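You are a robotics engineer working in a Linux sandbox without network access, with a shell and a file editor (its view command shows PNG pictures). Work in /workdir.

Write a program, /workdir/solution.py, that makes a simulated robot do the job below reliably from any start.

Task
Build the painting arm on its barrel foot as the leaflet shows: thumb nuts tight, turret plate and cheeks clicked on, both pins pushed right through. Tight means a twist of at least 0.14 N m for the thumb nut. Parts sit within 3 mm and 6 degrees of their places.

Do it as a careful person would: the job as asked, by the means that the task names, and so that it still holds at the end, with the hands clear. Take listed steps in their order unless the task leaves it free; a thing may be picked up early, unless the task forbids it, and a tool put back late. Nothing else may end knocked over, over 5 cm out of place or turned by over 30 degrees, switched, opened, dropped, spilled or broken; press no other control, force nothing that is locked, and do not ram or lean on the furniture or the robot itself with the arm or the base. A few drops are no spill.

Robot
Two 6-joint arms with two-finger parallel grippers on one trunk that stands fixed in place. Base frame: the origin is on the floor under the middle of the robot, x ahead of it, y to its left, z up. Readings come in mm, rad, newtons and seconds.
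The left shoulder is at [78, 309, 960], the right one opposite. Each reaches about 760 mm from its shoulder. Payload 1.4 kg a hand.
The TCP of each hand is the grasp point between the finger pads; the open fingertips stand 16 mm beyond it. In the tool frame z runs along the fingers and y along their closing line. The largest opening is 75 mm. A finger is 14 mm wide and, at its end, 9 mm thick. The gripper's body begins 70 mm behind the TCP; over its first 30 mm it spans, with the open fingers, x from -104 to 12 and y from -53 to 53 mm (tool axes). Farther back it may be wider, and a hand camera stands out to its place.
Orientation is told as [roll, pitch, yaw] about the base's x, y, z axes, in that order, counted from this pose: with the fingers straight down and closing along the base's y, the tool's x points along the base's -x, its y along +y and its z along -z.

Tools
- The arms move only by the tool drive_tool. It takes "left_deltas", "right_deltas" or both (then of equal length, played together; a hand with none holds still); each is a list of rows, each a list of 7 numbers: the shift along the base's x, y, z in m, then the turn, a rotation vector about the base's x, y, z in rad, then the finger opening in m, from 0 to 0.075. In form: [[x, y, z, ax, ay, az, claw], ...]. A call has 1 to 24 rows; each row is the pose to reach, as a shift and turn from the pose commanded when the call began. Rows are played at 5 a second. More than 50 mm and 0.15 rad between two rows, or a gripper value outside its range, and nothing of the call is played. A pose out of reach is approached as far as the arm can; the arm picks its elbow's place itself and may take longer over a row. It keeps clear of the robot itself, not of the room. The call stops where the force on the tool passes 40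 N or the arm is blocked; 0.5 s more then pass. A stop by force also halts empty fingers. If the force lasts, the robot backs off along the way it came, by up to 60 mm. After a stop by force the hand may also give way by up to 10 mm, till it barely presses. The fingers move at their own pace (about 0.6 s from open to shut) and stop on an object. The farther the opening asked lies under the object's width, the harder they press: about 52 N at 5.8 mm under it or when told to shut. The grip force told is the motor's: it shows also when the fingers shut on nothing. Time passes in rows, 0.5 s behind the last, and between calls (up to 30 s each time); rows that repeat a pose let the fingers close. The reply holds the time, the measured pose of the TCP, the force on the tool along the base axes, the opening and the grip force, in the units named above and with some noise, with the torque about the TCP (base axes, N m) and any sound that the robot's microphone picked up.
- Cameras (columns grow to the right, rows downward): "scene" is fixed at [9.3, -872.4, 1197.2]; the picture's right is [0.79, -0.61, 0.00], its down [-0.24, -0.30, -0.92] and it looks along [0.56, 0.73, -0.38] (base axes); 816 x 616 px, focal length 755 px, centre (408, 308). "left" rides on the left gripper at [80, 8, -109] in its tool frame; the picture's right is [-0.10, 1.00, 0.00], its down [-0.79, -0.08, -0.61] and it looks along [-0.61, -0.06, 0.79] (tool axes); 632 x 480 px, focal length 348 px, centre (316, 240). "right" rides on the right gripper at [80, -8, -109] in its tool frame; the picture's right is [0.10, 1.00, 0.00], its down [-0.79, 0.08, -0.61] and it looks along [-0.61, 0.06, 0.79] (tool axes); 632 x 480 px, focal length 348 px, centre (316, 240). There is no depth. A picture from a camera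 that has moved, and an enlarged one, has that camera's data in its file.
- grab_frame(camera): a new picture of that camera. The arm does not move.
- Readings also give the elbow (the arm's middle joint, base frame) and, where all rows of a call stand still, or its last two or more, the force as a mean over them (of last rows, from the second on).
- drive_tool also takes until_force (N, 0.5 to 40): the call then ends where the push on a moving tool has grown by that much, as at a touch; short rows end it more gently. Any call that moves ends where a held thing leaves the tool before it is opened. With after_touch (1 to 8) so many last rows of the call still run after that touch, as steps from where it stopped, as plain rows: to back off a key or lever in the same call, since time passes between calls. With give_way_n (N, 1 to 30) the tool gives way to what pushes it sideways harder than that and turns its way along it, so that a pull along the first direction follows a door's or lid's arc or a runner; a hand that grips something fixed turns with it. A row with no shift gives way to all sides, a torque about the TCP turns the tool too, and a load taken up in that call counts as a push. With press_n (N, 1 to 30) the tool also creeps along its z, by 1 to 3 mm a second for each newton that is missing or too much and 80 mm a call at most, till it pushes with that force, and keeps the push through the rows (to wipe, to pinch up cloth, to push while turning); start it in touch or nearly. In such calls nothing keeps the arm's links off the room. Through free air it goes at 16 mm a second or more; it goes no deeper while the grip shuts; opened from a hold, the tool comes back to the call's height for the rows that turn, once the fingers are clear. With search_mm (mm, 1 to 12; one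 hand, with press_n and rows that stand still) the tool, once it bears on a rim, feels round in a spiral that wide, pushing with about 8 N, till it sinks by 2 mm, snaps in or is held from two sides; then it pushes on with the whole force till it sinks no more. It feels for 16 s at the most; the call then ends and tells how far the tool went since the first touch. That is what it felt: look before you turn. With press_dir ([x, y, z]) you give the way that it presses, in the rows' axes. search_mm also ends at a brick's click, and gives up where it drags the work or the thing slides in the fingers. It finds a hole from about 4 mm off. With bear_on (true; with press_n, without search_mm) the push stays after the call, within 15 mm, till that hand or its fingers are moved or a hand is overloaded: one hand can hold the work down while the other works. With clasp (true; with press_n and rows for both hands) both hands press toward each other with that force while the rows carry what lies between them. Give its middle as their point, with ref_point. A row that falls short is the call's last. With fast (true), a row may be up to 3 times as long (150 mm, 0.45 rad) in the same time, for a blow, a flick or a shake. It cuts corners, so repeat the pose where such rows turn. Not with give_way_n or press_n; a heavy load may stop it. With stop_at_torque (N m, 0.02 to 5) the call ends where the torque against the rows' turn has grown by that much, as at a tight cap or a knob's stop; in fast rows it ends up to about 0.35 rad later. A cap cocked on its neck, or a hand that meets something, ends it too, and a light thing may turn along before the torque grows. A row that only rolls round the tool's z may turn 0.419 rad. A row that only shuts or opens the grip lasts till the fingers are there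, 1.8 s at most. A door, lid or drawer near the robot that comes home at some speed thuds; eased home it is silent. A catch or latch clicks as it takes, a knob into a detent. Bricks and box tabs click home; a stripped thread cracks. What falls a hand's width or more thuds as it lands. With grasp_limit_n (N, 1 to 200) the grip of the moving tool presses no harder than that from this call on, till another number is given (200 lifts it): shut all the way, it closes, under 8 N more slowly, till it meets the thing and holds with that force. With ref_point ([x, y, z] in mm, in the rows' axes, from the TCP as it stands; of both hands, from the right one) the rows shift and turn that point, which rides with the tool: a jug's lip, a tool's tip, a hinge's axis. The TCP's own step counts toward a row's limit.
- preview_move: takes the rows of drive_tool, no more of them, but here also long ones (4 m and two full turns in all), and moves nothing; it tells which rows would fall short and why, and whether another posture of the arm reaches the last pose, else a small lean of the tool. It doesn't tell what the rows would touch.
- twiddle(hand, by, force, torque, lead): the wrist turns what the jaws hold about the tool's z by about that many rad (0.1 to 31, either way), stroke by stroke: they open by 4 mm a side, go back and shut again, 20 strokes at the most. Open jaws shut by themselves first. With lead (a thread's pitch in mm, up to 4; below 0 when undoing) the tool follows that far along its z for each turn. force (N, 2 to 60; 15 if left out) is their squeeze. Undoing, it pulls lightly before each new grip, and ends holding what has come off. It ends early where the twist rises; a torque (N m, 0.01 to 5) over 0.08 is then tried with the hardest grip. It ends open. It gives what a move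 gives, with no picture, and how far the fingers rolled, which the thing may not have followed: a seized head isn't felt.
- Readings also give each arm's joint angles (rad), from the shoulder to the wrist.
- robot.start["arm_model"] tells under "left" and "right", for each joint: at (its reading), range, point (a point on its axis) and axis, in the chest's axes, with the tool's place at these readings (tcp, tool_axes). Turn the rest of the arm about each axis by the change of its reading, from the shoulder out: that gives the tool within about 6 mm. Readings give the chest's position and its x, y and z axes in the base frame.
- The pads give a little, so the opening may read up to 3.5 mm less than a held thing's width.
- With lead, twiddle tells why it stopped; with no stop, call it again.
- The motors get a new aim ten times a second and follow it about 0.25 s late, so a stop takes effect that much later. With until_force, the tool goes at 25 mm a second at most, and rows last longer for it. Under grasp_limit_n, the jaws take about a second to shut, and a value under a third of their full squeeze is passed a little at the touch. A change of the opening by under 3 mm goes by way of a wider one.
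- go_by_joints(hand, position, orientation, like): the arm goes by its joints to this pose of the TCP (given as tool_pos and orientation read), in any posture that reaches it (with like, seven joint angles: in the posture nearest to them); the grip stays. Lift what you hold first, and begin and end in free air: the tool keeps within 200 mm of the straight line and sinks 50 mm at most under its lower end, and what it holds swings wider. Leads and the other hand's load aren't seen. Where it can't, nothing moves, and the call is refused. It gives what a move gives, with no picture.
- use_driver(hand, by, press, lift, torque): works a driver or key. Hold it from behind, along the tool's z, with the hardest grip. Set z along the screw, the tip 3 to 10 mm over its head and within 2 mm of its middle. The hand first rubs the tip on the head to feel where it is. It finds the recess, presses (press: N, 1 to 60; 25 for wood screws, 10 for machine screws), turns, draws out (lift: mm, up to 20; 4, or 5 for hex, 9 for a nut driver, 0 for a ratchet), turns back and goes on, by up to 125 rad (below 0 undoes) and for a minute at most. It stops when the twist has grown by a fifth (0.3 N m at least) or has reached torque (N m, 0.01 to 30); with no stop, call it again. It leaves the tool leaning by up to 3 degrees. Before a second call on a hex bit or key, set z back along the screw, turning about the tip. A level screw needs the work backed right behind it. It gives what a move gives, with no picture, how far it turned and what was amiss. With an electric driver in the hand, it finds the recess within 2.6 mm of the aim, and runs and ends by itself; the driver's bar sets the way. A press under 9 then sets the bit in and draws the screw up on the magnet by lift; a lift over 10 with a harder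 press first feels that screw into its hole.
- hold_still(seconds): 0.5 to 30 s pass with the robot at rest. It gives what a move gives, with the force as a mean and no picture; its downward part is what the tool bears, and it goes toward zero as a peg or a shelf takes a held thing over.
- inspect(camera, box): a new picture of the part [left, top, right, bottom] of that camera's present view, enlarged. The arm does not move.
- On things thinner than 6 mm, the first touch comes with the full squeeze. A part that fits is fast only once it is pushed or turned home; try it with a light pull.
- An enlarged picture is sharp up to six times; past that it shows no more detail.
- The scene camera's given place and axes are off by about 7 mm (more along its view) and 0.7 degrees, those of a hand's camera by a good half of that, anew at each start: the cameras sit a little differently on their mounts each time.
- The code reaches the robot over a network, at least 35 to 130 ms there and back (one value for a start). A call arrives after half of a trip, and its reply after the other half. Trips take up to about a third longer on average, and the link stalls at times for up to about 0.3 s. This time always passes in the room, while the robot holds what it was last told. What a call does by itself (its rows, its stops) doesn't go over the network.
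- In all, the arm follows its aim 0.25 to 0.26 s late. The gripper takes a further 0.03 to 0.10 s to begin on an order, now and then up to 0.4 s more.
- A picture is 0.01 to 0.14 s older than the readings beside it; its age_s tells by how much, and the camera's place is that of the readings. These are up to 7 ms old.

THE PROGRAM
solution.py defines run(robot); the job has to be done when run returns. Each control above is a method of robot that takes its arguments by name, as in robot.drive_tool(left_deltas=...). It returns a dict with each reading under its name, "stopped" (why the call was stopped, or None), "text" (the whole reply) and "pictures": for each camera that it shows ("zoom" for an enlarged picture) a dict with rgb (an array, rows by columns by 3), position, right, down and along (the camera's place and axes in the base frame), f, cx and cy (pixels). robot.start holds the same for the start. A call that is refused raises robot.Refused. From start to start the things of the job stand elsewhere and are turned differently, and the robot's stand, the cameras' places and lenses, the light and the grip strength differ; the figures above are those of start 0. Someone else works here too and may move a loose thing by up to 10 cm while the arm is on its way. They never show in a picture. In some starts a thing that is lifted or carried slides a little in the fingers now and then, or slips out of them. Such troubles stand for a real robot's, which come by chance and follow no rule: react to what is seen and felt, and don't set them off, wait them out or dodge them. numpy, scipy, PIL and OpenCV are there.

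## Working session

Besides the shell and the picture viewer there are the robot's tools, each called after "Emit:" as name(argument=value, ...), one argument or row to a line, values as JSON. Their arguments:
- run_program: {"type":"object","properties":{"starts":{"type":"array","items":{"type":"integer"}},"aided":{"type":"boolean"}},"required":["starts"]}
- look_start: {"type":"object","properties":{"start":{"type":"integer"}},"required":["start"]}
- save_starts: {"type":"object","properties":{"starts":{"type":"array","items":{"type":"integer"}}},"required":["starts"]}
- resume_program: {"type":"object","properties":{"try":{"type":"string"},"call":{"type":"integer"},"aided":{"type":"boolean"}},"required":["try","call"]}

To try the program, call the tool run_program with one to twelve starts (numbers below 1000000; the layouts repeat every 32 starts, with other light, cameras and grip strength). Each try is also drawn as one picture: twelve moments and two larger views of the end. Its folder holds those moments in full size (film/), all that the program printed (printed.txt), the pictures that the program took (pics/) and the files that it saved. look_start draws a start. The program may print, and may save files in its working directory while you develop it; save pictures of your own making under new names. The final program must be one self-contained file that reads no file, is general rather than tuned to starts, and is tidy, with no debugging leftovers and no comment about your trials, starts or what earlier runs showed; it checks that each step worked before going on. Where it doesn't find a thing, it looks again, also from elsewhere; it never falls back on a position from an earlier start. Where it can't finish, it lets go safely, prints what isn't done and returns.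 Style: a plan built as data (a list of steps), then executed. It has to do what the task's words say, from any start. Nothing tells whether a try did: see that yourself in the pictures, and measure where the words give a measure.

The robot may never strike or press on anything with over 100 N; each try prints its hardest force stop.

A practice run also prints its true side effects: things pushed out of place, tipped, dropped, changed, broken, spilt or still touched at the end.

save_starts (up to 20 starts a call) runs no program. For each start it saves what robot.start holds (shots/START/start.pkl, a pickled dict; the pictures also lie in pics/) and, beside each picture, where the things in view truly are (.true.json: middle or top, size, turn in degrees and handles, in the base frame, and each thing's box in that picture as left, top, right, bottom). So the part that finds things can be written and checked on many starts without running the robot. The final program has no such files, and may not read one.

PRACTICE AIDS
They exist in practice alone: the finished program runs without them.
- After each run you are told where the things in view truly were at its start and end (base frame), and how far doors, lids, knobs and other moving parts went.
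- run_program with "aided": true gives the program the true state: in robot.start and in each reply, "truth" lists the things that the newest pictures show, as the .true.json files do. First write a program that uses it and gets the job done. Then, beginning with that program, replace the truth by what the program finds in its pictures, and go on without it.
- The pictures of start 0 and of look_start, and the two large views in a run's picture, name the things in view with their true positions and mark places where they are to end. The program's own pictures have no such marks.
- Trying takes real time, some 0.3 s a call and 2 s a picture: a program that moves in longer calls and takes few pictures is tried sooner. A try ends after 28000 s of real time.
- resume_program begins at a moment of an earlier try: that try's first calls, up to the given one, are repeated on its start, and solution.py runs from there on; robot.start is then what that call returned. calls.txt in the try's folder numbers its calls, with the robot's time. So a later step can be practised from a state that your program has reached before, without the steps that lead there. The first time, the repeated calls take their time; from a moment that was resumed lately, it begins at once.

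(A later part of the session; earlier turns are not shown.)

```bash
cd /workdir; cat src/25_arm.py src/30_vision.py
```

```text
# ---------------------------------------------------------------- the arms

SIDES = {"right": 1, "left": -1}
DOWN = np.diag([-1.0, 1, -1])
LOW = vec(-2.583, -1.536, 0.035, -1.536, 0.035, -2.059)
HIGH = vec(3.019, 2.059, 3.054, 1.536, 3.107, 2.059)
WRIST_TO_TCP = vec(44, 0, 166.3)
WIDEST = 75.0
FINGER_SECTIONS = [(16, -5.1, 0, 2.95), (1, -18.3, 0, 5.3), (-14, -32.3, 1, 8.4), (-29, -44.8, 1.75, 15.2),
                   (-42, -62.8, 3.1, 20.1), (-49, -96, 3, 24), (-62, -96, 3, 25)]


def finger(side):
    """One finger with its pad at y = 0."""
    layers = [layer(rect(back, 6.1, side * inner, side * outer), z) for z, back, inner, outer in FINGER_SECTIONS]
    return [np.r_[a, b] for a, b in zip(layers, layers[1:])]


FINGERS = {side: Shape(finger(side)) for side in (1, -1)}
FINGER_TIP = Shape(finger(1)[:2] + [box(-7, 7, 0, 9, -16, 16)], step=2)
FINGER_ROOT = Shape(finger(1)[2:], step=4)
PALM = Shape([box(-100, 10, -42, 42, -92, -58), turned(-44, 0, [(29, -92), (29, -192)], n=10),
              box(-94, -70, -18, 18, -112, -92)], step=8)
LENS = Shape([box(73, 104, -22, 22, -137, -106), box(0, 73, -13, 13, -128, -116)], step=8)
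LIMBS = [Shape([box(-42, 42, -45, 45, -45, 305)], step=15),
         Shape([np.r_[box(-45, 45, -42, 42, -40, 85), box(200, 282, -42, 42, 22, 96)]], step=15),
         Shape([box(-32, 68, -32, 32, -30, 108)], step=10)]
TRUNK = Shape([box(-62, 152, -500, 500, -140, -66), box(-100, 110, -120, 120, -66, 500),
               *mirrored(turned(60, 300, [(62, -66), (62, 50)], n=10), 1)], step=25)


def fingers_at(T, opening):
    return [(FINGERS[side], T @ pose((0, side * opening / 2, 0))) for side in (1, -1)]


def limb_poses(side, q):
    """Upper arm, forearm, wrist and tool for these joint angles, from the chest."""
    A = rz(side * q[0])
    upper = pose(vec(60, -300 * side, 0) + 20 * A[:, 0], A @ ry(q[1]))
    fore = pose(put(upper, (0, 0, 264)), A @ ry(q[1] + q[2] - np.pi / 2))
    W = A @ ry(q[1] + q[2] + q[3] - np.pi)
    wrist = pose(put(fore, (245, 0, 60)) - 74 * W[:, 2], W)
    R = W @ rx(-side * (q[4] - np.pi / 2)) @ rz(-side * q[5]) @ DOWN
    return upper, fore, wrist, pose(wrist[:3, 3] + R @ WRIST_TO_TCP, R)


def joint_axes(side, q):
    """A point on each joint's axis, its direction, and the torque (N m) that the arm's weight puts on it."""
    upper, fore, wrist, tool = limb_poses(side, q)
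    points = np.array([(60, -300 * side, 0), upper[:3, 3], fore[:3, 3], put(wrist, (0, 0, 74)), *[wrist[:3, 3]] * 2])
    axes = np.array([side * EZ, *[upper[:3, 1]] * 3, -side * wrist[:3, 0], side * tool[:3, 2]])
    centres = np.r_[(points[1:4] + points[2:5]) / 2, [points[4] + 70 * tool[:3, 2]]]
    borne = vec(1.5, 1.0, 0.5, 0.9) * (vec(1, 2, 3, 5) >= np.arange(6)[:, None])
    levers = (borne[..., None] * (centres - points[:, None])).sum(1)
    return points, axes, 9.81e-3 * (np.cross(levers, -EZ) * axes).sum(1)


def joints_for(side, T):
    """The joint angles for tool poses (..., 4, 4) from the chest; nan where there are none."""
    R = T[..., :3, :3]
    w = T[..., :3, 3] - R @ WRIST_TO_TCP - (60, -300 * side, 0)
    bearing = np.arctan2(w[..., 1], w[..., 0])
    c, s, U = np.cos(bearing)[..., None], np.sin(bearing)[..., None], R * (-1, 1, -1)
    ahead, left, up = c * U[..., 0, :] + s * U[..., 1, :], c * U[..., 1, :] - s * U[..., 0, :], U[..., 2, :]
    pitch = np.arctan2(ahead[..., 2], up[..., 2])
    front = np.cos(pitch)[..., None] * ahead - np.sin(pitch)[..., None] * up
    r, z = np.hypot(w[..., 0], w[..., 1]) - 20 + 74 * np.sin(pitch), w[..., 2] + 74 * np.cos(pitch)
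    forearm_length = np.hypot(245, 60)
    cos = (r * r + z * z - 264 ** 2 - forearm_length ** 2) / (2 * 264 * forearm_length)
    bend = np.where(np.abs(cos) < 0.99, np.arccos(cos.clip(-1, 1)), np.nan)
    shoulder = np.arctan2(r, z) - np.arctan2(forearm_length * np.sin(bend), 264 + forearm_length * cos)
    elbow = bend + np.arctan2(60, 245)
    return np.stack([side * bearing, shoulder, elbow, np.pi + pitch - shoulder - elbow,
                     np.pi / 2 + side * np.arcsin(left[..., 2].clip(-1, 1)),
                     side * np.arctan2(front[..., 1], front[..., 0])], -1)


def leeway(q):
    """How far the nearest joint is from its end."""
    return np.nan_to_num(np.minimum(q - LOW, HIGH - q).min(-1), nan=-1.0)


class Arm:
    """One arm: where its tool truly is for given joint readings, learned from its camera's pictures.

    The errors are a Kalman filter's state: joint offsets, sag under the arm's weight, the shoulder's place,
    the camera's mount, a local rest that changes slowly with the posture, and the encoders' rounding.
    """
    OFFSET, SAG, BASE, MOUNT, LOCAL, ROUNDING = (slice(k, k + 6) for k in range(0, 36, 6))
    LOCAL_SPREAD, ROUNDING_SPREAD = spread(0.7, 0.12), np.eye(6) * 0.0007 ** 2

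    def __init__(self, hand, chest, mount):
        self.hand, self.side, self.chest, self.mount = hand, SIDES[hand], chest, mount
        self.errors = np.zeros(36)
        self.errors[self.SAG] = (0, 0.0008, 0.002, 0.009, 0.025, 0)
        self.cov = block_diag(np.diag((vec(0.6, 0.8, 1.0, 2, 2, 2) * DEG) ** 2),
                              np.diag(vec(0, 0.0006, 0.003, 0.005, 0.01, 0) ** 2), spread((9, 12, 4), 0.5),
                              spread(1.5, 0.4), self.LOCAL_SPREAD, self.ROUNDING_SPREAD)
        self.q = None
        self.opening = self.width = WIDEST
        self.load = None

    def take(self, reply):
        """Takes in the readings of a reply."""
        q = np.delete(reply[self.hand + "_joint angles"], 2)
        self.read = pose(reply[self.hand + "_tool_pos"],
                         Rotation.from_euler("xyz", reply[self.hand + "_orientation"]).as_matrix() @ DOWN)
        self.width = reply[self.hand + "_width"]
        self.force = vec(*reply.get(self.hand + "_mean force", reply[self.hand + "_force"]))
        self.torque = vec(*reply[self.hand + "_wrist_torque"])
        if self.q is not None and (q != self.q).any():
            kept = np.ones(36)
            kept[self.LOCAL], kept[self.ROUNDING] = np.exp(-norm(q - self.q) / 0.5), 0
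            self.errors *= kept
            self.cov *= np.outer(kept, kept)
            self.cov[self.LOCAL, self.LOCAL] += (1 - kept[self.LOCAL][0] ** 2) * self.LOCAL_SPREAD
            self.cov[self.ROUNDING, self.ROUNDING] += self.ROUNDING_SPREAD
        self.q = q

    def true_angles(self, q):
        e = self.errors
        return q + e[self.OFFSET] + e[self.ROUNDING] + e[self.SAG] * joint_axes(self.side, q)[2]

    def base(self):
        return nudged(self.chest, self.errors[self.BASE], put(self.chest, (60, -300 * self.side, 0)))

    def tool(self, q=None):
        """The tool's true pose on the mat for these readings (the present ones if none)."""
        T = self.base() @ limb_poses(self.side, self.true_angles(self.q if q is None else q))[3]
        return nudged(T @ nudged(pose(), self.errors[self.MOUNT]), self.errors[self.LOCAL])

    def slopes(self, pivot):
        """How the tool's pose, about the pivot, changes with the errors."""
        def rigid(R, about):
            return np.block([[R, np.cross(R.T, pivot - about).T], [np.zeros((3, 3)), R]])

        points, axes, torques = joint_axes(self.side, self.true_angles(self.q))
        base, T = self.base(), self.tool()
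        points, axes = put(base, points), axes @ base[:3, :3].T
        J = np.r_[np.cross(axes, pivot - points).T, axes.T]
        return np.c_[J, J * torques, rigid(np.eye(3), points[0]), rigid(T[:3, :3], T[:3, 3]),
                     rigid(np.eye(3), T[:3, 3]), J]

    def camera(self):
        """The camera's pose and its covariance."""
        T = self.tool() @ self.mount
        H = self.slopes(T[:3, 3])
        return T, H @ self.cov @ H.T

    def learn(self, seen, cov):
        """Takes in a measured pose of the camera."""
        before, H = self.errors.copy(), self.slopes(seen[:3, 3])
        gain = self.cov @ H.T @ np.linalg.inv(H @ self.cov @ H.T + cov)
        for _ in range(3):
            self.errors = before + gain @ (gap(self.tool() @ self.mount, seen) + H @ (self.errors - before))
        self.cov = self.cov - gain @ H @ self.cov
        self.cov = (self.cov + self.cov.T) / 2

    def rough_joints(self, T):
        """Joint readings for many true tool poses, good enough to plan with."""
        return joints_for(self.side, inv(self.base()) @ T) - (self.true_angles(UPRIGHT) - UPRIGHT)

    def joints(self, T):
        """The joint readings at which the tool truly has this pose; nan if there are none."""
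        q = self.rough_joints(T)
        for _ in range(2):
            if leeway(q) > -0.5:
                q = q + self.rough_joints(T) - self.rough_joints(self.tool(q))
        return q

    def bodies(self, q=None):
        """The arm as (shape, pose) bodies: two fingers, palm, lens, then the limbs from the wrist back."""
        q = self.q if q is None else q
        T, base = self.tool(q), self.base()
        limbs = [(shape, base @ P) for shape, P in zip(LIMBS, limb_poses(self.side, self.true_angles(q)))]
        return [*fingers_at(T, self.width), (PALM, T), (LENS, T), *limbs[::-1]]


UPRIGHT = vec(0, 0.7, 1.1, 1.3, np.pi / 2, 0)
# ---------------------------------------------------------------- pictures and edge fitting

MAT_TINT = vec(-0.08, 0.08)
LIFT = (255 * (np.arange(256) / 255) ** 0.6).astype(np.float32)


def picture_pose(picture):
    u, _, v = np.linalg.svd(np.column_stack([picture["right"], picture["down"], picture["along"]]))
    return pose(picture["position"], u @ v)


def sample(image, uv):
    uv = np.asarray(uv)
    flat = (uv.reshape(len(uv), -1, 2) - 0.5).astype(np.float32)
    values = cv2.remap(image, flat[..., 0], flat[..., 1], cv2.INTER_LINEAR, borderMode=cv2.BORDER_REPLICATE)
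    return values.reshape(uv.shape[:-1] + image.shape[2:])


class View:
    """A picture with its camera's pose, and the bodies that may stand in its way."""

    def __init__(self, picture, T, blockers=()):
        self.rgb, self.T, self.blockers = picture["rgb"], T, list(blockers)
        self.f, self.middle = picture["f"], vec(picture["cx"], picture["cy"])
        self.size = vec(*self.rgb.shape[1::-1])
        self.lifted = cv2.GaussianBlur(LIFT[self.rgb], (0, 0), 0.7)
        self.cov, self.cast, self.masks = np.zeros((6, 6)), None, {}

    def tint(self):
        """Redness, blueness and brightness, as logarithms."""
        r, g, b = np.moveaxis(np.log(cv2.GaussianBlur(self.rgb.astype(np.float32), (0, 0), 1.2) + 4), 2, 0)
        return np.dstack([r - g, b - g, g])

    def colour_cast(self):
        if self.cast is None:
            tints = sample(self.tint, [self.middle, *self.pixel(GRID[0][self.shows(GRID[0])])])
            likely = tints[(tints[:, 2] > 4.1) & (norm(tints[:, :2] - MAT_TINT, axis=1) < 0.15)]
            self.cast = np.median(likely[:, :2], 0) - MAT_TINT if len(likely) > 15 else np.zeros(2)
        return self.cast

    def mat(self):
        """Where the picture shows the bare, pale blue mat."""
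        redness, blueness = np.moveaxis(self.tint[..., :2] - self.colour_cast() - MAT_TINT, 2, 0)
        bare = (np.abs(blueness - redness - 0.07) < 0.15) & (np.abs(blueness + redness) < 0.1) & (self.tint[..., 2] > 3.9)
        return cv2.erode(bare.astype(np.uint8), np.ones((5, 5)), borderValue=0).astype(np.float32)

    @property
    def eye(self):
        return self.T[:3, 3]

    def depth(self, points):
        return (np.asarray(points) - self.eye) @ self.T[:3, 2]

    def pixel(self, points):
        c = (np.asarray(points, float) - self.eye) @ self.T[:3, :3]
        return self.middle + self.f * c[..., :2] / np.maximum(c[..., 2:], 1.0)

    def ray(self, uv):
        xy = (np.asarray(uv, float) - self.middle) / self.f
        return unit(np.concatenate([xy, np.ones_like(xy[..., :1])], -1) @ self.T[:3, :3].T)

    def on_level(self, uv, z=0.0):
        d = self.ray(uv)
        return self.eye + d * ((z - self.eye[2]) / np.minimum(d[..., 2:], -1e-3))

    def shows(self, points, border=3):
        uv = self.pixel(points)
        return (self.depth(points) > 20) & (uv > border).all(-1) & (uv < self.size - border).all(-1)

    def doubt_at(self, point):
        """The covariance of the camera's pose, taken about the point."""
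        A = np.block([[np.eye(3), np.cross(np.eye(3), point - self.eye).T], [np.zeros((3, 3)), np.eye(3)]])
        return A @ self.cov @ A.T

    def slopes(self, points, normals, pivot):
        """How many pixels the points move along the normals for each part of a small shift and turn."""
        c = (points - self.eye) @ self.T[:3, :3]
        g = np.c_[normals, -(normals * c[:, :2]).sum(1) / c[:, 2]] * (self.f / c[:, 2:]) @ self.T[:3, :3].T
        return np.c_[g, np.cross(points - pivot, g)]

    def outline(self, shape, T, others=(), most=350):
        """The shape's edge points that this view shows: (points, tangents, weights)."""
        to_eye = unit(put(inv(T), self.eye) - shape.points)
        a, b = (to_eye * shape.n1).sum(1), (to_eye * shape.n2).sum(1)
        facing = np.where(shape.smooth, a * b < 0, np.maximum(a, b) > 0.08)
        facing &= np.abs((to_eye * shape.tangents).sum(1)) < 0.96
        index = np.flatnonzero(facing & self.shows(put(T, shape.points), 5))
        index = index[::max(1, len(index) // (2 * most))]
        points = put(T, shape.points[index])
        seen = ~hidden_by([(shape, T)], self.eye, points, -0.06)
        seen[seen] = ~hidden_by(others, self.eye, points[seen], -0.06)
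        seen[seen] = ~hidden_by(self.blockers, self.eye, points[seen], 0.7)
        index = index[seen]
        index = index[np.linspace(0, len(index) - 1, min(most, len(index))).astype(int)]
        weights = shape.weights[index] * np.where(a[index] * b[index] < 0, 1.0, 0.6)
        return put(T, shape.points[index]), shape.tangents[index] @ T[:3, :3].T, weights


class Probes:
    """Search lines across a model's projected lines, with the likely places of the true line on each."""

    def __init__(self, view, points, tangents, weights, pivot, cov, ridge=False):
        uv = view.pixel(points)
        along = unit(view.pixel(points + 0.1 * tangents) - uv)
        self.normals = np.c_[-along[:, 1], along[:, 0]]
        self.J = view.slopes(points, self.normals, pivot)
        self.weights, self.uv, self.ridge = weights, uv, ridge
        doubt = np.sqrt(((self.J @ cov) * self.J).sum(1))
        self.reach = int(np.clip(2.6 * np.percentile(doubt, 80) + 4, 5, 60))
        across = np.arange(-self.reach, self.reach + 1.0)[:, None] * self.normals[:, None]
        if ridge:
            bases = view.pixel(points[:, None] + np.linspace(-7, 7, 9)[:, None] * tangents[:, None])
            grey = sample(view.lifted, bases[:, :, None] + across[:, None]).mean((1, 3))
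            width = max(1.0, view.f / 650)
            strength = (ndimage.gaussian_filter1d(grey, 0.6 * width) - ndimage.gaussian_filter1d(grey, 2.0 * width)).clip(0)
            level, self.sharpness = strength / (strength + 0.35), 0.25 * width
        else:
            bases = uv[:, None] + np.array([-2.0, 0, 2])[:, None] * along[:, None]
            colour = sample(view.lifted, bases[:, :, None] + across[:, None])
            strength = norm(np.gradient(colour.mean(1), axis=1), axis=-1)
            aslant = norm(colour[:, 2] - colour[:, 0], axis=-1) / 4
            clean = (strength - 1.3 * aslant - 0.5).clip(0)
            level, self.sharpness = clean / (clean + 4.0), 0.6
        before, after = np.roll(strength, 1, 1), np.roll(strength, -1, 1)
        peak = (strength >= before) & (strength > after)
        peak[:, [0, -1]] = False
        self.level = level * peak * np.sqrt(strength / (ndimage.maximum_filter1d(strength, 9, axis=1) + 1e-6))
        bend = np.minimum(before - 2 * strength + after, -1e-6)
        self.places = np.arange(-self.reach, self.reach + 1.0) + (0.5 * (before - after) / bend).clip(-0.5, 0.5)

    def field(self, blur):
        out = self.level.copy()
        for k in range(1, min(int(2 * blur) + 1, self.reach)):
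            fall = np.exp(-0.5 * (k / blur) ** 2)
            out[:, k:] = np.maximum(out[:, k:], fall * self.level[:, :-k])
            out[:, :-k] = np.maximum(out[:, :-k], fall * self.level[:, k:])
        return (out - 0.7 * out.mean(1, keepdims=True)) * self.weights[:, None]

    def scores(self, steps, blur):
        index = np.rint(steps @ self.J.T + self.reach).astype(np.int32).clip(0, 2 * self.reach)
        return self.field(blur).ravel()[index + np.arange(len(self.J)) * (2 * self.reach + 1)].sum(1)

    def nearest(self, step, blur):
        """For each line, the offset of its best match and that match's worth."""
        miss = self.places - (self.J @ step)[:, None]
        worth = self.level / (1 + (miss / blur) ** 2) ** 2
        rows, best = np.arange(len(worth)), worth.argmax(1)
        return self.places[rows, best], worth[rows, best]


class Fit:
    """A fitted pose, its covariance about the pivot, and how well the pictures bear it out (0 to 1)."""

    def __init__(self, T, cov, score=0.0, support=0.0, probes=()):
        self.T, self.cov, self.score, self.support, self.probes = T, cov, score, support, probes

    def doubt(self):
        """The largest deviation in mm and in degrees."""
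        return (np.sqrt(np.linalg.eigvalsh(self.cov[:3, :3])[-1]),
                np.sqrt(np.linalg.eigvalsh(self.cov[3:, 3:])[-1]) / DEG)


def search(probes, offset, prior, cov):
    """The step that best lays the model's lines on the pictures', by narrowing random search."""
    total = sum(p.weights.sum() for p in probes)
    J = np.vstack([p.J for p in probes])
    best, cloud = np.zeros(6), cov
    for count in (1500, 500, 300, 300):
        pixels = np.sqrt(((J @ cloud) * J).sum(1).mean())
        if pixels < 0.8:
            break
        steps = best + RANDOM.standard_normal((count, 6)) @ np.linalg.cholesky(cloud).T
        steps[0] = best
        away = steps + offset
        score = sum(p.scores(steps, max(1.0, pixels / 3)) for p in probes) / total
        order = np.argsort(0.006 * ((away @ prior) * away).sum(1) - score)
        best = steps[order[0]]
        leaders = steps[order[:20]] - best
        cloud = 0.3 * leaders.T @ leaders / 20 + 0.03 * cloud
    return best


def fit_pose(make_probes, T0, cov, pivot, rounds=3):
    """Fits a pose to pictures. The pivot (own frame) is the point that the prior covariance refers to."""
    prior = np.linalg.inv(cov)
    T, doubt, fit = T0, cov, Fit(T0, cov)
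    for k in range(rounds):
        probes = make_probes(T, put(T, pivot), doubt)
        if sum(len(p.J) for p in probes) < 12:
            return Fit(T0, cov)
        offset = gap(T0 @ pose(pivot), T @ pose(pivot))
        step = search(probes, offset, prior, doubt) if k < rounds - 1 else np.zeros(6)
        for blur in (3.0, 2.0, 1.5, 1.2, 1.2):
            H, g, support = prior.copy(), -prior @ offset, 0.0
            for p in probes:
                target, worth = p.nearest(step, blur * (0.7 if p.ridge else 1))
                w = worth * p.weights / p.sharpness ** 2 / 4
                H += (p.J * w[:, None]).T @ p.J
                g += p.J.T @ (w * target)
                support += worth @ p.weights
            step = np.linalg.solve(H, g)
        T = nudged(T, step, put(T, pivot))
        fit = Fit(T, np.linalg.inv(H), support / sum(p.weights.sum() for p in probes), support, probes)
        fit.step = step
        doubt = fit.cov + doubt * (0.15 if k < rounds - 2 else 0.01)
    return fit


def fit_shape(shape, T0, cov, views, others=(), pivot=None, rounds=3, most=300):
    def make_probes(T, about, doubt):
        outlines = [(view, view.outline(shape, T, others, most)) for view in views]
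        return [Probes(view, *lines, about, doubt) for view, lines in outlines if len(lines[0]) > 3]

    return fit_pose(make_probes, T0, cov, shape.centre if pivot is None else pivot, rounds)
```

```bash
cd /workdir; cat src/35_locate.py src/40_room.py src/45_find.py
```

```text
# ---------------------------------------------------------------- where a camera is, from the mat's grid

def grid_lines():
    xs, ys = np.arange(-170.0, 111, CELL), np.arange(-350.0, 311, CELL)
    lengthwise = [(x, y + CELL / 2, 0) for x in xs for y in ys[:-1]]
    crosswise = [(x + CELL / 2, y, 0) for x in xs[:-1] for y in ys]
    return np.array(lengthwise + crosswise), np.array([EY] * len(lengthwise) + [EX] * len(crosswise))


CELL = 20.0
GRID = grid_lines()


def grid_probes(view, T, pivot, cov):
    points, tangents = put(T, GRID[0]), GRID[1] @ T[:3, :3].T
    ok = view.shows(points, 8) & (view.depth(points) < 1.7 * view.f)
    points, tangents = points[ok], tangents[ok]
    if len(points):
        strip = points[:, None] + np.linspace(-8, 8, 7)[:, None] * tangents[:, None]
        ok = sample(view.mat, view.pixel(strip)).min(1) > 0.9
        if ok.sum() > 3:
            return [Probes(view, points[ok], tangents[ok], np.ones(ok.sum()), pivot, cov, ridge=True)]
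    return []


def square_to_grid(view):
    """Turns the view's pose till the grid's lines run along the axes. Tells whether it found enough."""
    grey = view.lifted.mean(2)
    ridges = (cv2.GaussianBlur(grey, (0, 0), 1.0) - cv2.GaussianBlur(grey, (0, 0), 2.2)).clip(0) * view.mat
    lines = cv2.createLineSegmentDetector(0, 1.0, 0.6).detect((ridges * 200).clip(0, 255).astype(np.uint8))[0]
    lines = np.zeros((0, 4)) if lines is None else lines[:, 0] + 0.5
    length = norm(lines[:, :2] - lines[:, 2:], axis=1)
    lines, length = lines[length > 12], length[length > 12]
    if len(lines) < 12:
        return False
    for blur in (0.12, 0.08, 0.05, 0.03, 0.02, 0.01, 0.01):
        normal = unit(np.cross(view.ray(lines[:, :2]), view.ray(lines[:, 2:])))
        axis = np.eye(3)[np.abs(normal[:, :2]).argmin(1)]
        miss, J = (normal * axis).sum(1), np.cross(normal, axis)
        Jw = J * (length / (1 + (miss / blur) ** 2) ** 2)[:, None]
        view.T = nudged(view.T, np.r_[0, 0, 0, np.linalg.solve(Jw.T @ J + np.eye(3), -Jw.T @ miss)])
    return True


def step_to_grid(view):
    """Shifts a squared view's pose, by under half a cell, till the grid's pitch and lines agree."""
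    grey = view.lifted.mean(2)
    rows, columns = np.nonzero(view.mat)
    ridges = (grey - cv2.GaussianBlur(grey, (0, 0), 2.5)).clip(-3, 3)[rows, columns]
    floor = view.on_level(np.c_[columns, rows] + 0.5) - view.eye
    near = norm(floor, axis=1) < 490
    sums = [np.bincount(np.rint(floor[near, k] * 4 + 2000).astype(int), ridges[near], 4001) for k in (0, 1)]
    trials = []
    for scale in np.arange(0.86, 1.14, 0.002):
        bins = (np.arange(-2000, 2001) / 4 * scale % CELL * 2).astype(int) % 40
        folds = [ndimage.gaussian_filter1d(np.bincount(bins, s, 40), 1.0, mode="wrap") for s in sums]
        trials.append((sum(f.max() for f in folds), scale, [(f.argmax() + 0.5) / 2 for f in folds]))
    _, scale, phases = max(trials)
    shift = (-vec(*phases) - view.eye[:2]) % CELL - CELL / 2
    view.T = shifted(view.T, np.r_[shift, view.eye[2] * (scale - 1)])


def fit_camera(views, cov, bodies, marks=(), rounds=3, pivot=None):
    """Moves the views of one camera to where the grid and the marks (fixed bodies) show them to be."""
    def make_probes(T, about, doubt):
        probes = []
        for view in views:
            probes += grid_probes(view, T, about, doubt)
            for shape, place in marks:
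                lines = view.outline(shape, T @ place, [(s, T @ P) for s, P in bodies if s is not shape], 200)
                if len(lines[0]) > 3:
                    probes.append(Probes(view, *lines[:2], 0.5 * lines[2], about, doubt))
        return probes

    fit = fit_pose(make_probes, pose(), cov, views[0].eye if pivot is None else pivot, rounds)
    for view in views:
        view.T = inv(fit.T) @ view.T
    return fit


def cell_scores(view, bodies, reach):
    """How well the fixed edges agree with the view's pose shifted by whole cells: [(score, shift)], best first."""
    scores = []
    lines = [view.outline(s, T, [b for b in bodies if b[0] is not s], 300) for s, T in bodies]
    points, tangents, weights = (np.concatenate(column) for column in zip(*lines))
    for i, j in itertools.product(range(-reach, reach + 1), repeat=2):
        shift = vec(i, j, 0) * CELL
        ok = view.shows(points - shift)
        score = 0.0
        if ok.sum() > 3:
            probes = Probes(view, points[ok] - shift, tangents[ok], weights[ok], view.eye, np.zeros((6, 6)))
            score = probes.scores(np.zeros((1, 6)), 1.0)[0]
        scores.append((score, shift))
    return sorted(scores, key=lambda s: -s[0])


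def find_mat(picture):
    """The fixed camera's pose in the mat's frame; None if the mat isn't seen."""
    view = View(picture, picture_pose(picture))
    blueness = (view.tint[..., 1] - view.tint[..., 0]).clip(-0.1, 0.25) * (view.tint[..., 2] > 4.1)
    rim = np.vstack([np.linspace(a, b, 30) for a, b in itertools.pairwise(np.resize(rect(-1, 1, -1, 1), (5, 2)))])
    inner, outer = (layer((-30, -20) + rim * (vec(150, 340) + reach), 0) for reach in (-14, 20))
    origins = layer(list(itertools.product(range(300, 720, 5), range(-260, 260, 5))), MAT_HEIGHT)
    contrast = np.subtract(*(sample(blueness, view.pixel(origins[:, None] + ring)).mean(1) for ring in (inner, outer)))
    origin, fixed, trials = origins[contrast.argmax()], [(MAT, pose()), (BARREL, pose())], []
    for shift in [(0, 0, 0), (14, 0, 0), (-14, 0, 0), (0, 14, 0), (0, -14, 0)]:
        trial = View(picture, shifted(view.T, -origin - shift))
        fit = fit_camera([trial], spread(8, 0.8), fixed, fixed, rounds=5)
        trials.append((fit.score, trial.T))
    score, T = max(trials, key=lambda trial: trial[0])
    return T if score > 0.25 else None


def true_mount(views, mount):
    """A hand camera's pose on its tool, from pictures of the open fingers (views in the tool's frame)."""
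    def make_probes(T, about, doubt):
        probes, fingers = [], fingers_at(T, WIDEST)
        for view, k in itertools.product(views, (0, 1)):
            lines = view.outline(*fingers[k], [fingers[1 - k]])
            sure = (lines[2] == 1) & (put(inv(T), lines[0])[:, 2] > -38)
            probes.append(Probes(view, *(column[sure] for column in lines), about, doubt))
        return probes

    return inv(fit_pose(make_probes, pose(), spread(5, 0.4), 10 * EZ, 4).T) @ mount


# ---------------------------------------------------------------- room to move

MARGINS, MAP_CELLS = (1.0, 3.0, 7.0, 14.0), (1.0, 1.5, 3.0, 4.0)
MAP_LOW, MAP_HIGH = vec(-700, -760), vec(460, 760)
TIGHT, ROOMY, WIDE = (0, 1, 2), (1, 2, 3), (3, 3, 3)


@functools.lru_cache(300)
def tops(shape, place, level):
    """The heights of a placed shape, grown by a margin, as (slices, patch) pieces of a map."""
    T, margin, cell, patches = np.reshape(place, (4, 4)), MARGINS[level], MAP_CELLS[level], []
    for solid in shape.solids:
        normals, corners = solid.normals @ T[:3, :3].T, put(T, solid.corners)[:, :2]
        low, high = ((np.clip(c, MAP_LOW, MAP_HIGH) - MAP_LOW) // cell
                     for c in (corners.min(0) - margin - cell, corners.max(0) + margin + cell))
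        x, y = (MAP_LOW[k] + (np.arange(low[k], high[k]) + 0.5) * cell for k in (0, 1))
        top, bottom = np.full((2, len(x), len(y)), vec(1e4, -1e4)[:, None, None], np.float32)
        for n, d in zip(normals, solid.offsets - normals @ T[:3, 3] - margin):
            z = -(n[0] * x[:, None] + n[1] * y + d) / (n[2] if abs(n[2]) > 1e-4 else 1e-4)
            np.minimum(top, z, top) if n[2] >= -1e-4 else np.maximum(bottom, z, bottom)
        patches.append((tuple(map(slice, low.astype(int), high.astype(int))), np.where(top > bottom, top, TABLE)))
    return patches


class Room:
    """The space above a set of bodies, as height maps with narrower and wider margins."""

    def __init__(self, bodies):
        self.bodies, self.maps = bodies, {}

    def heights(self, level):
        if level not in self.maps:
            size = ((MAP_HIGH - MAP_LOW) // MAP_CELLS[level]).astype(int)
            heights = self.maps[level] = np.full(size, TABLE + MARGINS[level], np.float32)
            for shape, T in self.bodies:
                for where, patch in tops(shape, tuple(T.ravel()), level):
                    np.maximum(heights[where], patch, heights[where])
        return self.maps[level]

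    def headroom(self, points, level):
        heights = self.heights(level)
        i, j = (((points[..., k] - MAP_LOW[k]) / MAP_CELLS[level]).astype(np.int32).clip(0, heights.shape[k] - 1)
                for k in (0, 1))
        return points[..., 2] - heights[i, j]

    def takes(self, poses, points, level):
        """For each pose, whether the points that ride on it are all in the free."""
        rows, points = poses[:, :3].astype(np.float32), np.c_[points, np.ones(len(points))].T.astype(np.float32)
        return np.concatenate([self.headroom((rows[k:k + 200] @ points).swapaxes(1, 2), level).min(1) > 0
                               for k in range(0, len(rows), 200)] + [np.zeros(0, bool)])

    def takes_hand(self, tools, openings, levels, rough=False):
        """For each tool pose, whether the hand has room with its fingers that far open."""
        free, halves = np.ones(len(tools), bool), np.minimum(np.reshape(openings, (-1, 1)), WIDEST) / 2
        for shape, step, level, side in ((FINGER_TIP, 3.5, levels[0], 1), (FINGER_TIP, 3.5, levels[0], -1),
                                         (PALM, 11, levels[2], 0), (LENS, 11, levels[2], 0),
                                         (FINGER_ROOT, 6, levels[1], 1), (FINGER_ROOT, 6, levels[1], -1)):
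            poses = shifted(tools, side * halves * tools[:, :3, 1])[free]
            free[free] = self.takes(poses, (shape.hull if rough else shape.cover(step)) * (1, side or 1, 1), level)
        return free

    def takes_path(self, arm, path, levels, openings):
        """Whether the arm, with what it holds, can pass through these joint readings."""
        limbs = np.array([limb_poses(arm.side, q) for q in path])
        ends = [arm.tool(path[k]) @ inv(arm.base() @ limbs[k, 3]) for k in (0, -1)]
        tools = np.array([(ends[0] + share * (ends[1] - ends[0])) @ arm.base() @ T
                          for share, T in zip(np.linspace(0, 1, len(path)), limbs[:, 3])])
        return (all(self.takes_hand(tools, opening, levels).all() for opening in openings)
                and all(self.takes(arm.base() @ limbs[:, k], LIMBS[k].cover(20), 3).all() for k in (1, 2))
                and (not arm.load or self.takes(tools @ arm.load.in_hand, arm.load.shape.cover(4), levels[0]).all()))

    def route(self, arm, goal, openings):
        """Joint readings to pass on the way to the goal's, as low as is safe; None if there is no way."""
        ends = [[(lift, q) for lift in (0, 30, 60, 100, 150, 220) for q in [raised(arm, end, lift)] if q is not None
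                 and (not lift or self.takes_path(arm, joint_line(arm, end, q)[1:], TIGHT, openings))]
                for end in (arm.q, goal)]
        for (_, a), (_, b) in sorted(itertools.product(*ends), key=lambda pair: pair[0][0] + pair[1][0]):
            if self.takes_path(arm, joint_line(arm, a, b), WIDE, openings):
                return [a, b, goal]
        return None


def pieces(A, B, step):
    """In how many steps of that length a move between two poses is made; a turn counts at an arm of 300 mm."""
    move = gap(A, B)
    return max(norm(move[:3]), 300 * norm(move[3:])) / step


def joint_line(arm, a, b, step=12.0):
    tools = [limb_poses(arm.side, q)[3] for q in np.linspace(a, b, 7)]
    return np.linspace(a, b, int(6 * max(pieces(A, B, step) for A, B in zip(tools, tools[1:]))) + 2)


def raised(arm, q, lift):
    """The joint readings with the tool that much higher, and nearer to the shoulder if need be."""
    T = arm.tool(q)
    inward = unit((put(arm.chest, (60, -300 * arm.side, 0)) - T[:3, 3]) * (1, 1, 0))
    for share in (0, 0.3, 0.6, 1, -0.3):
        up = arm.joints(shifted(T, lift * (EZ + share * inward))) if lift else q
        if leeway(up) > 0.04 or not lift:
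            return up
    return None


# ---------------------------------------------------------------- finding loose parts

COLOURS = {  # ranges of hue (degrees), saturation and brightness
    "red": ((-25, 8), (0.55, 9), (2.5, 9)), "orange": ((-70, -45), (0.5, 9), (3, 9)),
    "brass": ((-88, -70), (0.5, 9), (3, 9)), "wood": ((-80, -42), (0.13, 0.45), (4.2, 9)),
    "blue": ((90, 130), (0.45, 9), (2.5, 9)), "green": ((-165, -125), (0.45, 9), (3, 9)),
    "pink": ((0, 30), (0.2, 0.5), (4.3, 9)), "dark": ((-180, 180), (0, 0.3), (0, 4.25)),
    "white": ((-180, 180), (0, 0.085), (4.25, 9))}
VOXEL = vec(5, 5, 7)
SEARCHED = np.stack(np.meshgrid(np.arange(-225, 240, VOXEL[0]), np.arange(-500, 460, VOXEL[1]),
                                np.arange(-7, 50, VOXEL[2]), indexing="ij"), -1)


def coloured(view, colour):
    """Where the view shows the colour. White counts only near edges, for the table is white as well."""
    if colour not in view.masks:
        redness, blueness = np.moveaxis(view.tint[..., :2] - view.colour_cast(), 2, 0)
        values = (np.arctan2(blueness, redness) / DEG, np.hypot(redness, blueness), view.tint[..., 2])
        mask = np.all([(low <= v) & (v <= high) for v, (low, high) in zip(values, COLOURS[colour])], 0)
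        if colour == "white":
            reach = np.ones((int(view.f * 9 / norm(view.eye - view.on_level(view.size * (0.5, 0.3)))) | 1,) * 2)
            mask &= cv2.morphologyEx(view.tint[..., 2], cv2.MORPH_GRADIENT, reach) > 0.2
        view.masks[colour] = mask.astype(np.uint8)
    return view.masks[colour]


def open_ground(view, bodies):
    """Where the view is not taken up by the bodies."""
    size = (view.size // 5).astype(int)
    uv = (np.stack(np.meshgrid(*map(np.arange, size)), -1).reshape(-1, 2) + 0.5) * view.size / size
    free = ~hidden_by(view.blockers + bodies, view.eye, view.on_level(uv, 3.0), 2.0)
    return cv2.resize(free.reshape(size[::-1]).astype(np.uint8), view.rgb.shape[1::-1], interpolation=cv2.INTER_NEAREST)


def blobs(views, bodies, colours):
    """For each colour, the middles of the small spaces that most views show in it, the surest first."""
    points = SEARCHED.reshape(-1, 3)
    seen, hits = np.zeros(len(points)), {colour: np.zeros(len(points)) for colour in colours}
    for view in views:
        index = np.flatnonzero(view.shows(points))
        u, v = view.pixel(points[index]).astype(int).T
        weight = open_ground(view, bodies)[v, u] / sum(norm(other.eye - view.eye) < 1 for other in views) ** 0.4
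        seen[index] += weight
        for colour in colours:
            hits[colour][index] += weight * coloured(view, colour)[v, u]
    found = {}
    for colour in colours:
        share = (hits[colour] / (seen + 0.5) * (seen > 1.2)).reshape(SEARCHED.shape[:3])
        share = ndimage.gaussian_filter(share, (0.7, 0.7, 0.5), mode="nearest")
        share -= ndimage.grey_opening(share, (13, 13, 1) if colour in ("wood", "green") else (8, 8, 1))
        share *= np.where(SEARCHED[..., 0] > (240 if colour == "red" else 192), 0.5, 1) - SEARCHED[..., 2] / 250
        found[colour] = []
        while share.max() > 0.15 and len(found[colour]) < 14:
            top = np.unravel_index(share.argmax(), share.shape)
            labels = ndimage.label(share > 0.7 * share.max())[0]
            blob = (labels == labels[top]) & (norm(SEARCHED - SEARCHED[top], axis=-1) < 40)
            found[colour].append(SEARCHED[blob].mean(0))
            share[ndimage.binary_dilation(blob.any(2), iterations=3)] = 0
    return found


def laid(kind, T, ground):
    """The pose in which the part, let down from T, comes to lie on the ground, and how far it tips."""
    middle = put(T, kind.middle)
    tips = np.array([(a, b, 0) for a in range(-28, 29, 4) for b in range(-28, 29, 4)]) * DEG
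    turned_points = (put(T, kind.shape.cover(5)) - middle) @ Rotation.from_rotvec(tips).as_matrix().swapaxes(1, 2)
    heights = -ground.headroom(turned_points + middle * (1, 1, 0), 0).min(1) - MARGINS[0]
    best = (heights + 1.5 * norm(tips, axis=1)).argmin()
    return nudged(T, np.r_[0, 0, heights[best] - middle[2], tips[best]], middle), norm(tips[best])


def lying_doubt(shift, turn, tipped):
    return spread((shift, shift, 0.6 * shift), 0.7 * turn) if tipped else spread((shift, shift, 0.3), (0.4, 0.4, turn))


def colour_match(kind, T, views):
    """How well the views bear out the part's colours at that pose, from 0 to 1."""
    shares = [sample(coloured(view, kind.colour), view.pixel(put(T, kind.tinted))).mean() for view in views]
    if kind.colour == "red":
        shares += [sample(coloured(view, "dark") | coloured(view, "red"), view.pixel(put(T, kind.untinted))).mean()
                   for view in views]
    return np.mean(shares)


def clearest(views, bodies, spot, count=4):
    """The views that show the spot in most detail, one for each standpoint."""
    around, chosen = spot + 9 * np.r_[np.eye(3), -np.eye(3)[:2]], []
    for view in sorted(views, key=lambda v: norm(v.eye - spot) / v.f):
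        if (view.shows(around, 8).all() and hidden_by(view.blockers + bodies, view.eye, around + 4 * EZ, 0).mean() < 0.5
                and all(norm(view.eye - other.eye) > 30 for other in chosen)):
            chosen.append(view)
    return chosen[:count]


def recognise(kind, spot, views, bodies):
    """The best fit of a part of this kind whose coloured middle is near the spot; None if no view shows it."""
    views, ground, guesses = clearest(views, bodies, spot), Room(bodies), []
    if not views:
        return None
    tinted_middle = kind.tinted.mean(0)
    for rest, lean in kind.rests:
        span = 360 / kind.symmetry(rest)
        for yaw in np.arange(0, span - 1, min(30, 900 / kind.shape.radius)) * DEG:
            T = pose(R=rz(yaw)) @ rest
            T = shifted(T, (spot - put(T, tinted_middle)) * (1, 1, 0))
            on_ground, tip = laid(kind, T, ground)
            guesses.append((on_ground, tip > 0))
            if tip > 0:
                guesses += [(T, False), (shifted(T, TABLE * EZ), False)]
    guesses.sort(key=lambda guess: -colour_match(kind, guess[0], views))
    fits = [judged(kind, T, lying_doubt(3.5, 11, tipped), views, ground, 60, tipped) for T, tipped in guesses[:24]]
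    fits = sorted(fits, key=lambda fit: -fit.score)[:3]
    return max((judged(kind, fit.T @ flip, lying_doubt(1.5, 4, fit.tipped), views, ground, 200, fit.tipped)
                for fit in fits for flip in (kind.flips if fit is fits[0] else kind.flips[:1])), key=lambda fit: fit.score)


def judged(kind, T, cov, views, ground, most, tipped):
    """A fit whose score takes in the colours, and whether the part would lie so."""
    fit = fit_shape(kind.shape, T, cov, views, ground.bodies, most=most)
    sunk = np.abs(ground.headroom(put(fit.T, kind.shape.cover(5)), 0).min() + MARGINS[0]) if tipped else 0
    fit.score *= (0.6 + 0.4 * colour_match(kind, fit.T, views)) * fit.support / (fit.support + 0.1 * most)
    fit.tipped, fit.score = tipped, fit.score - 0.01 * min(sunk, 8)
    return fit
```

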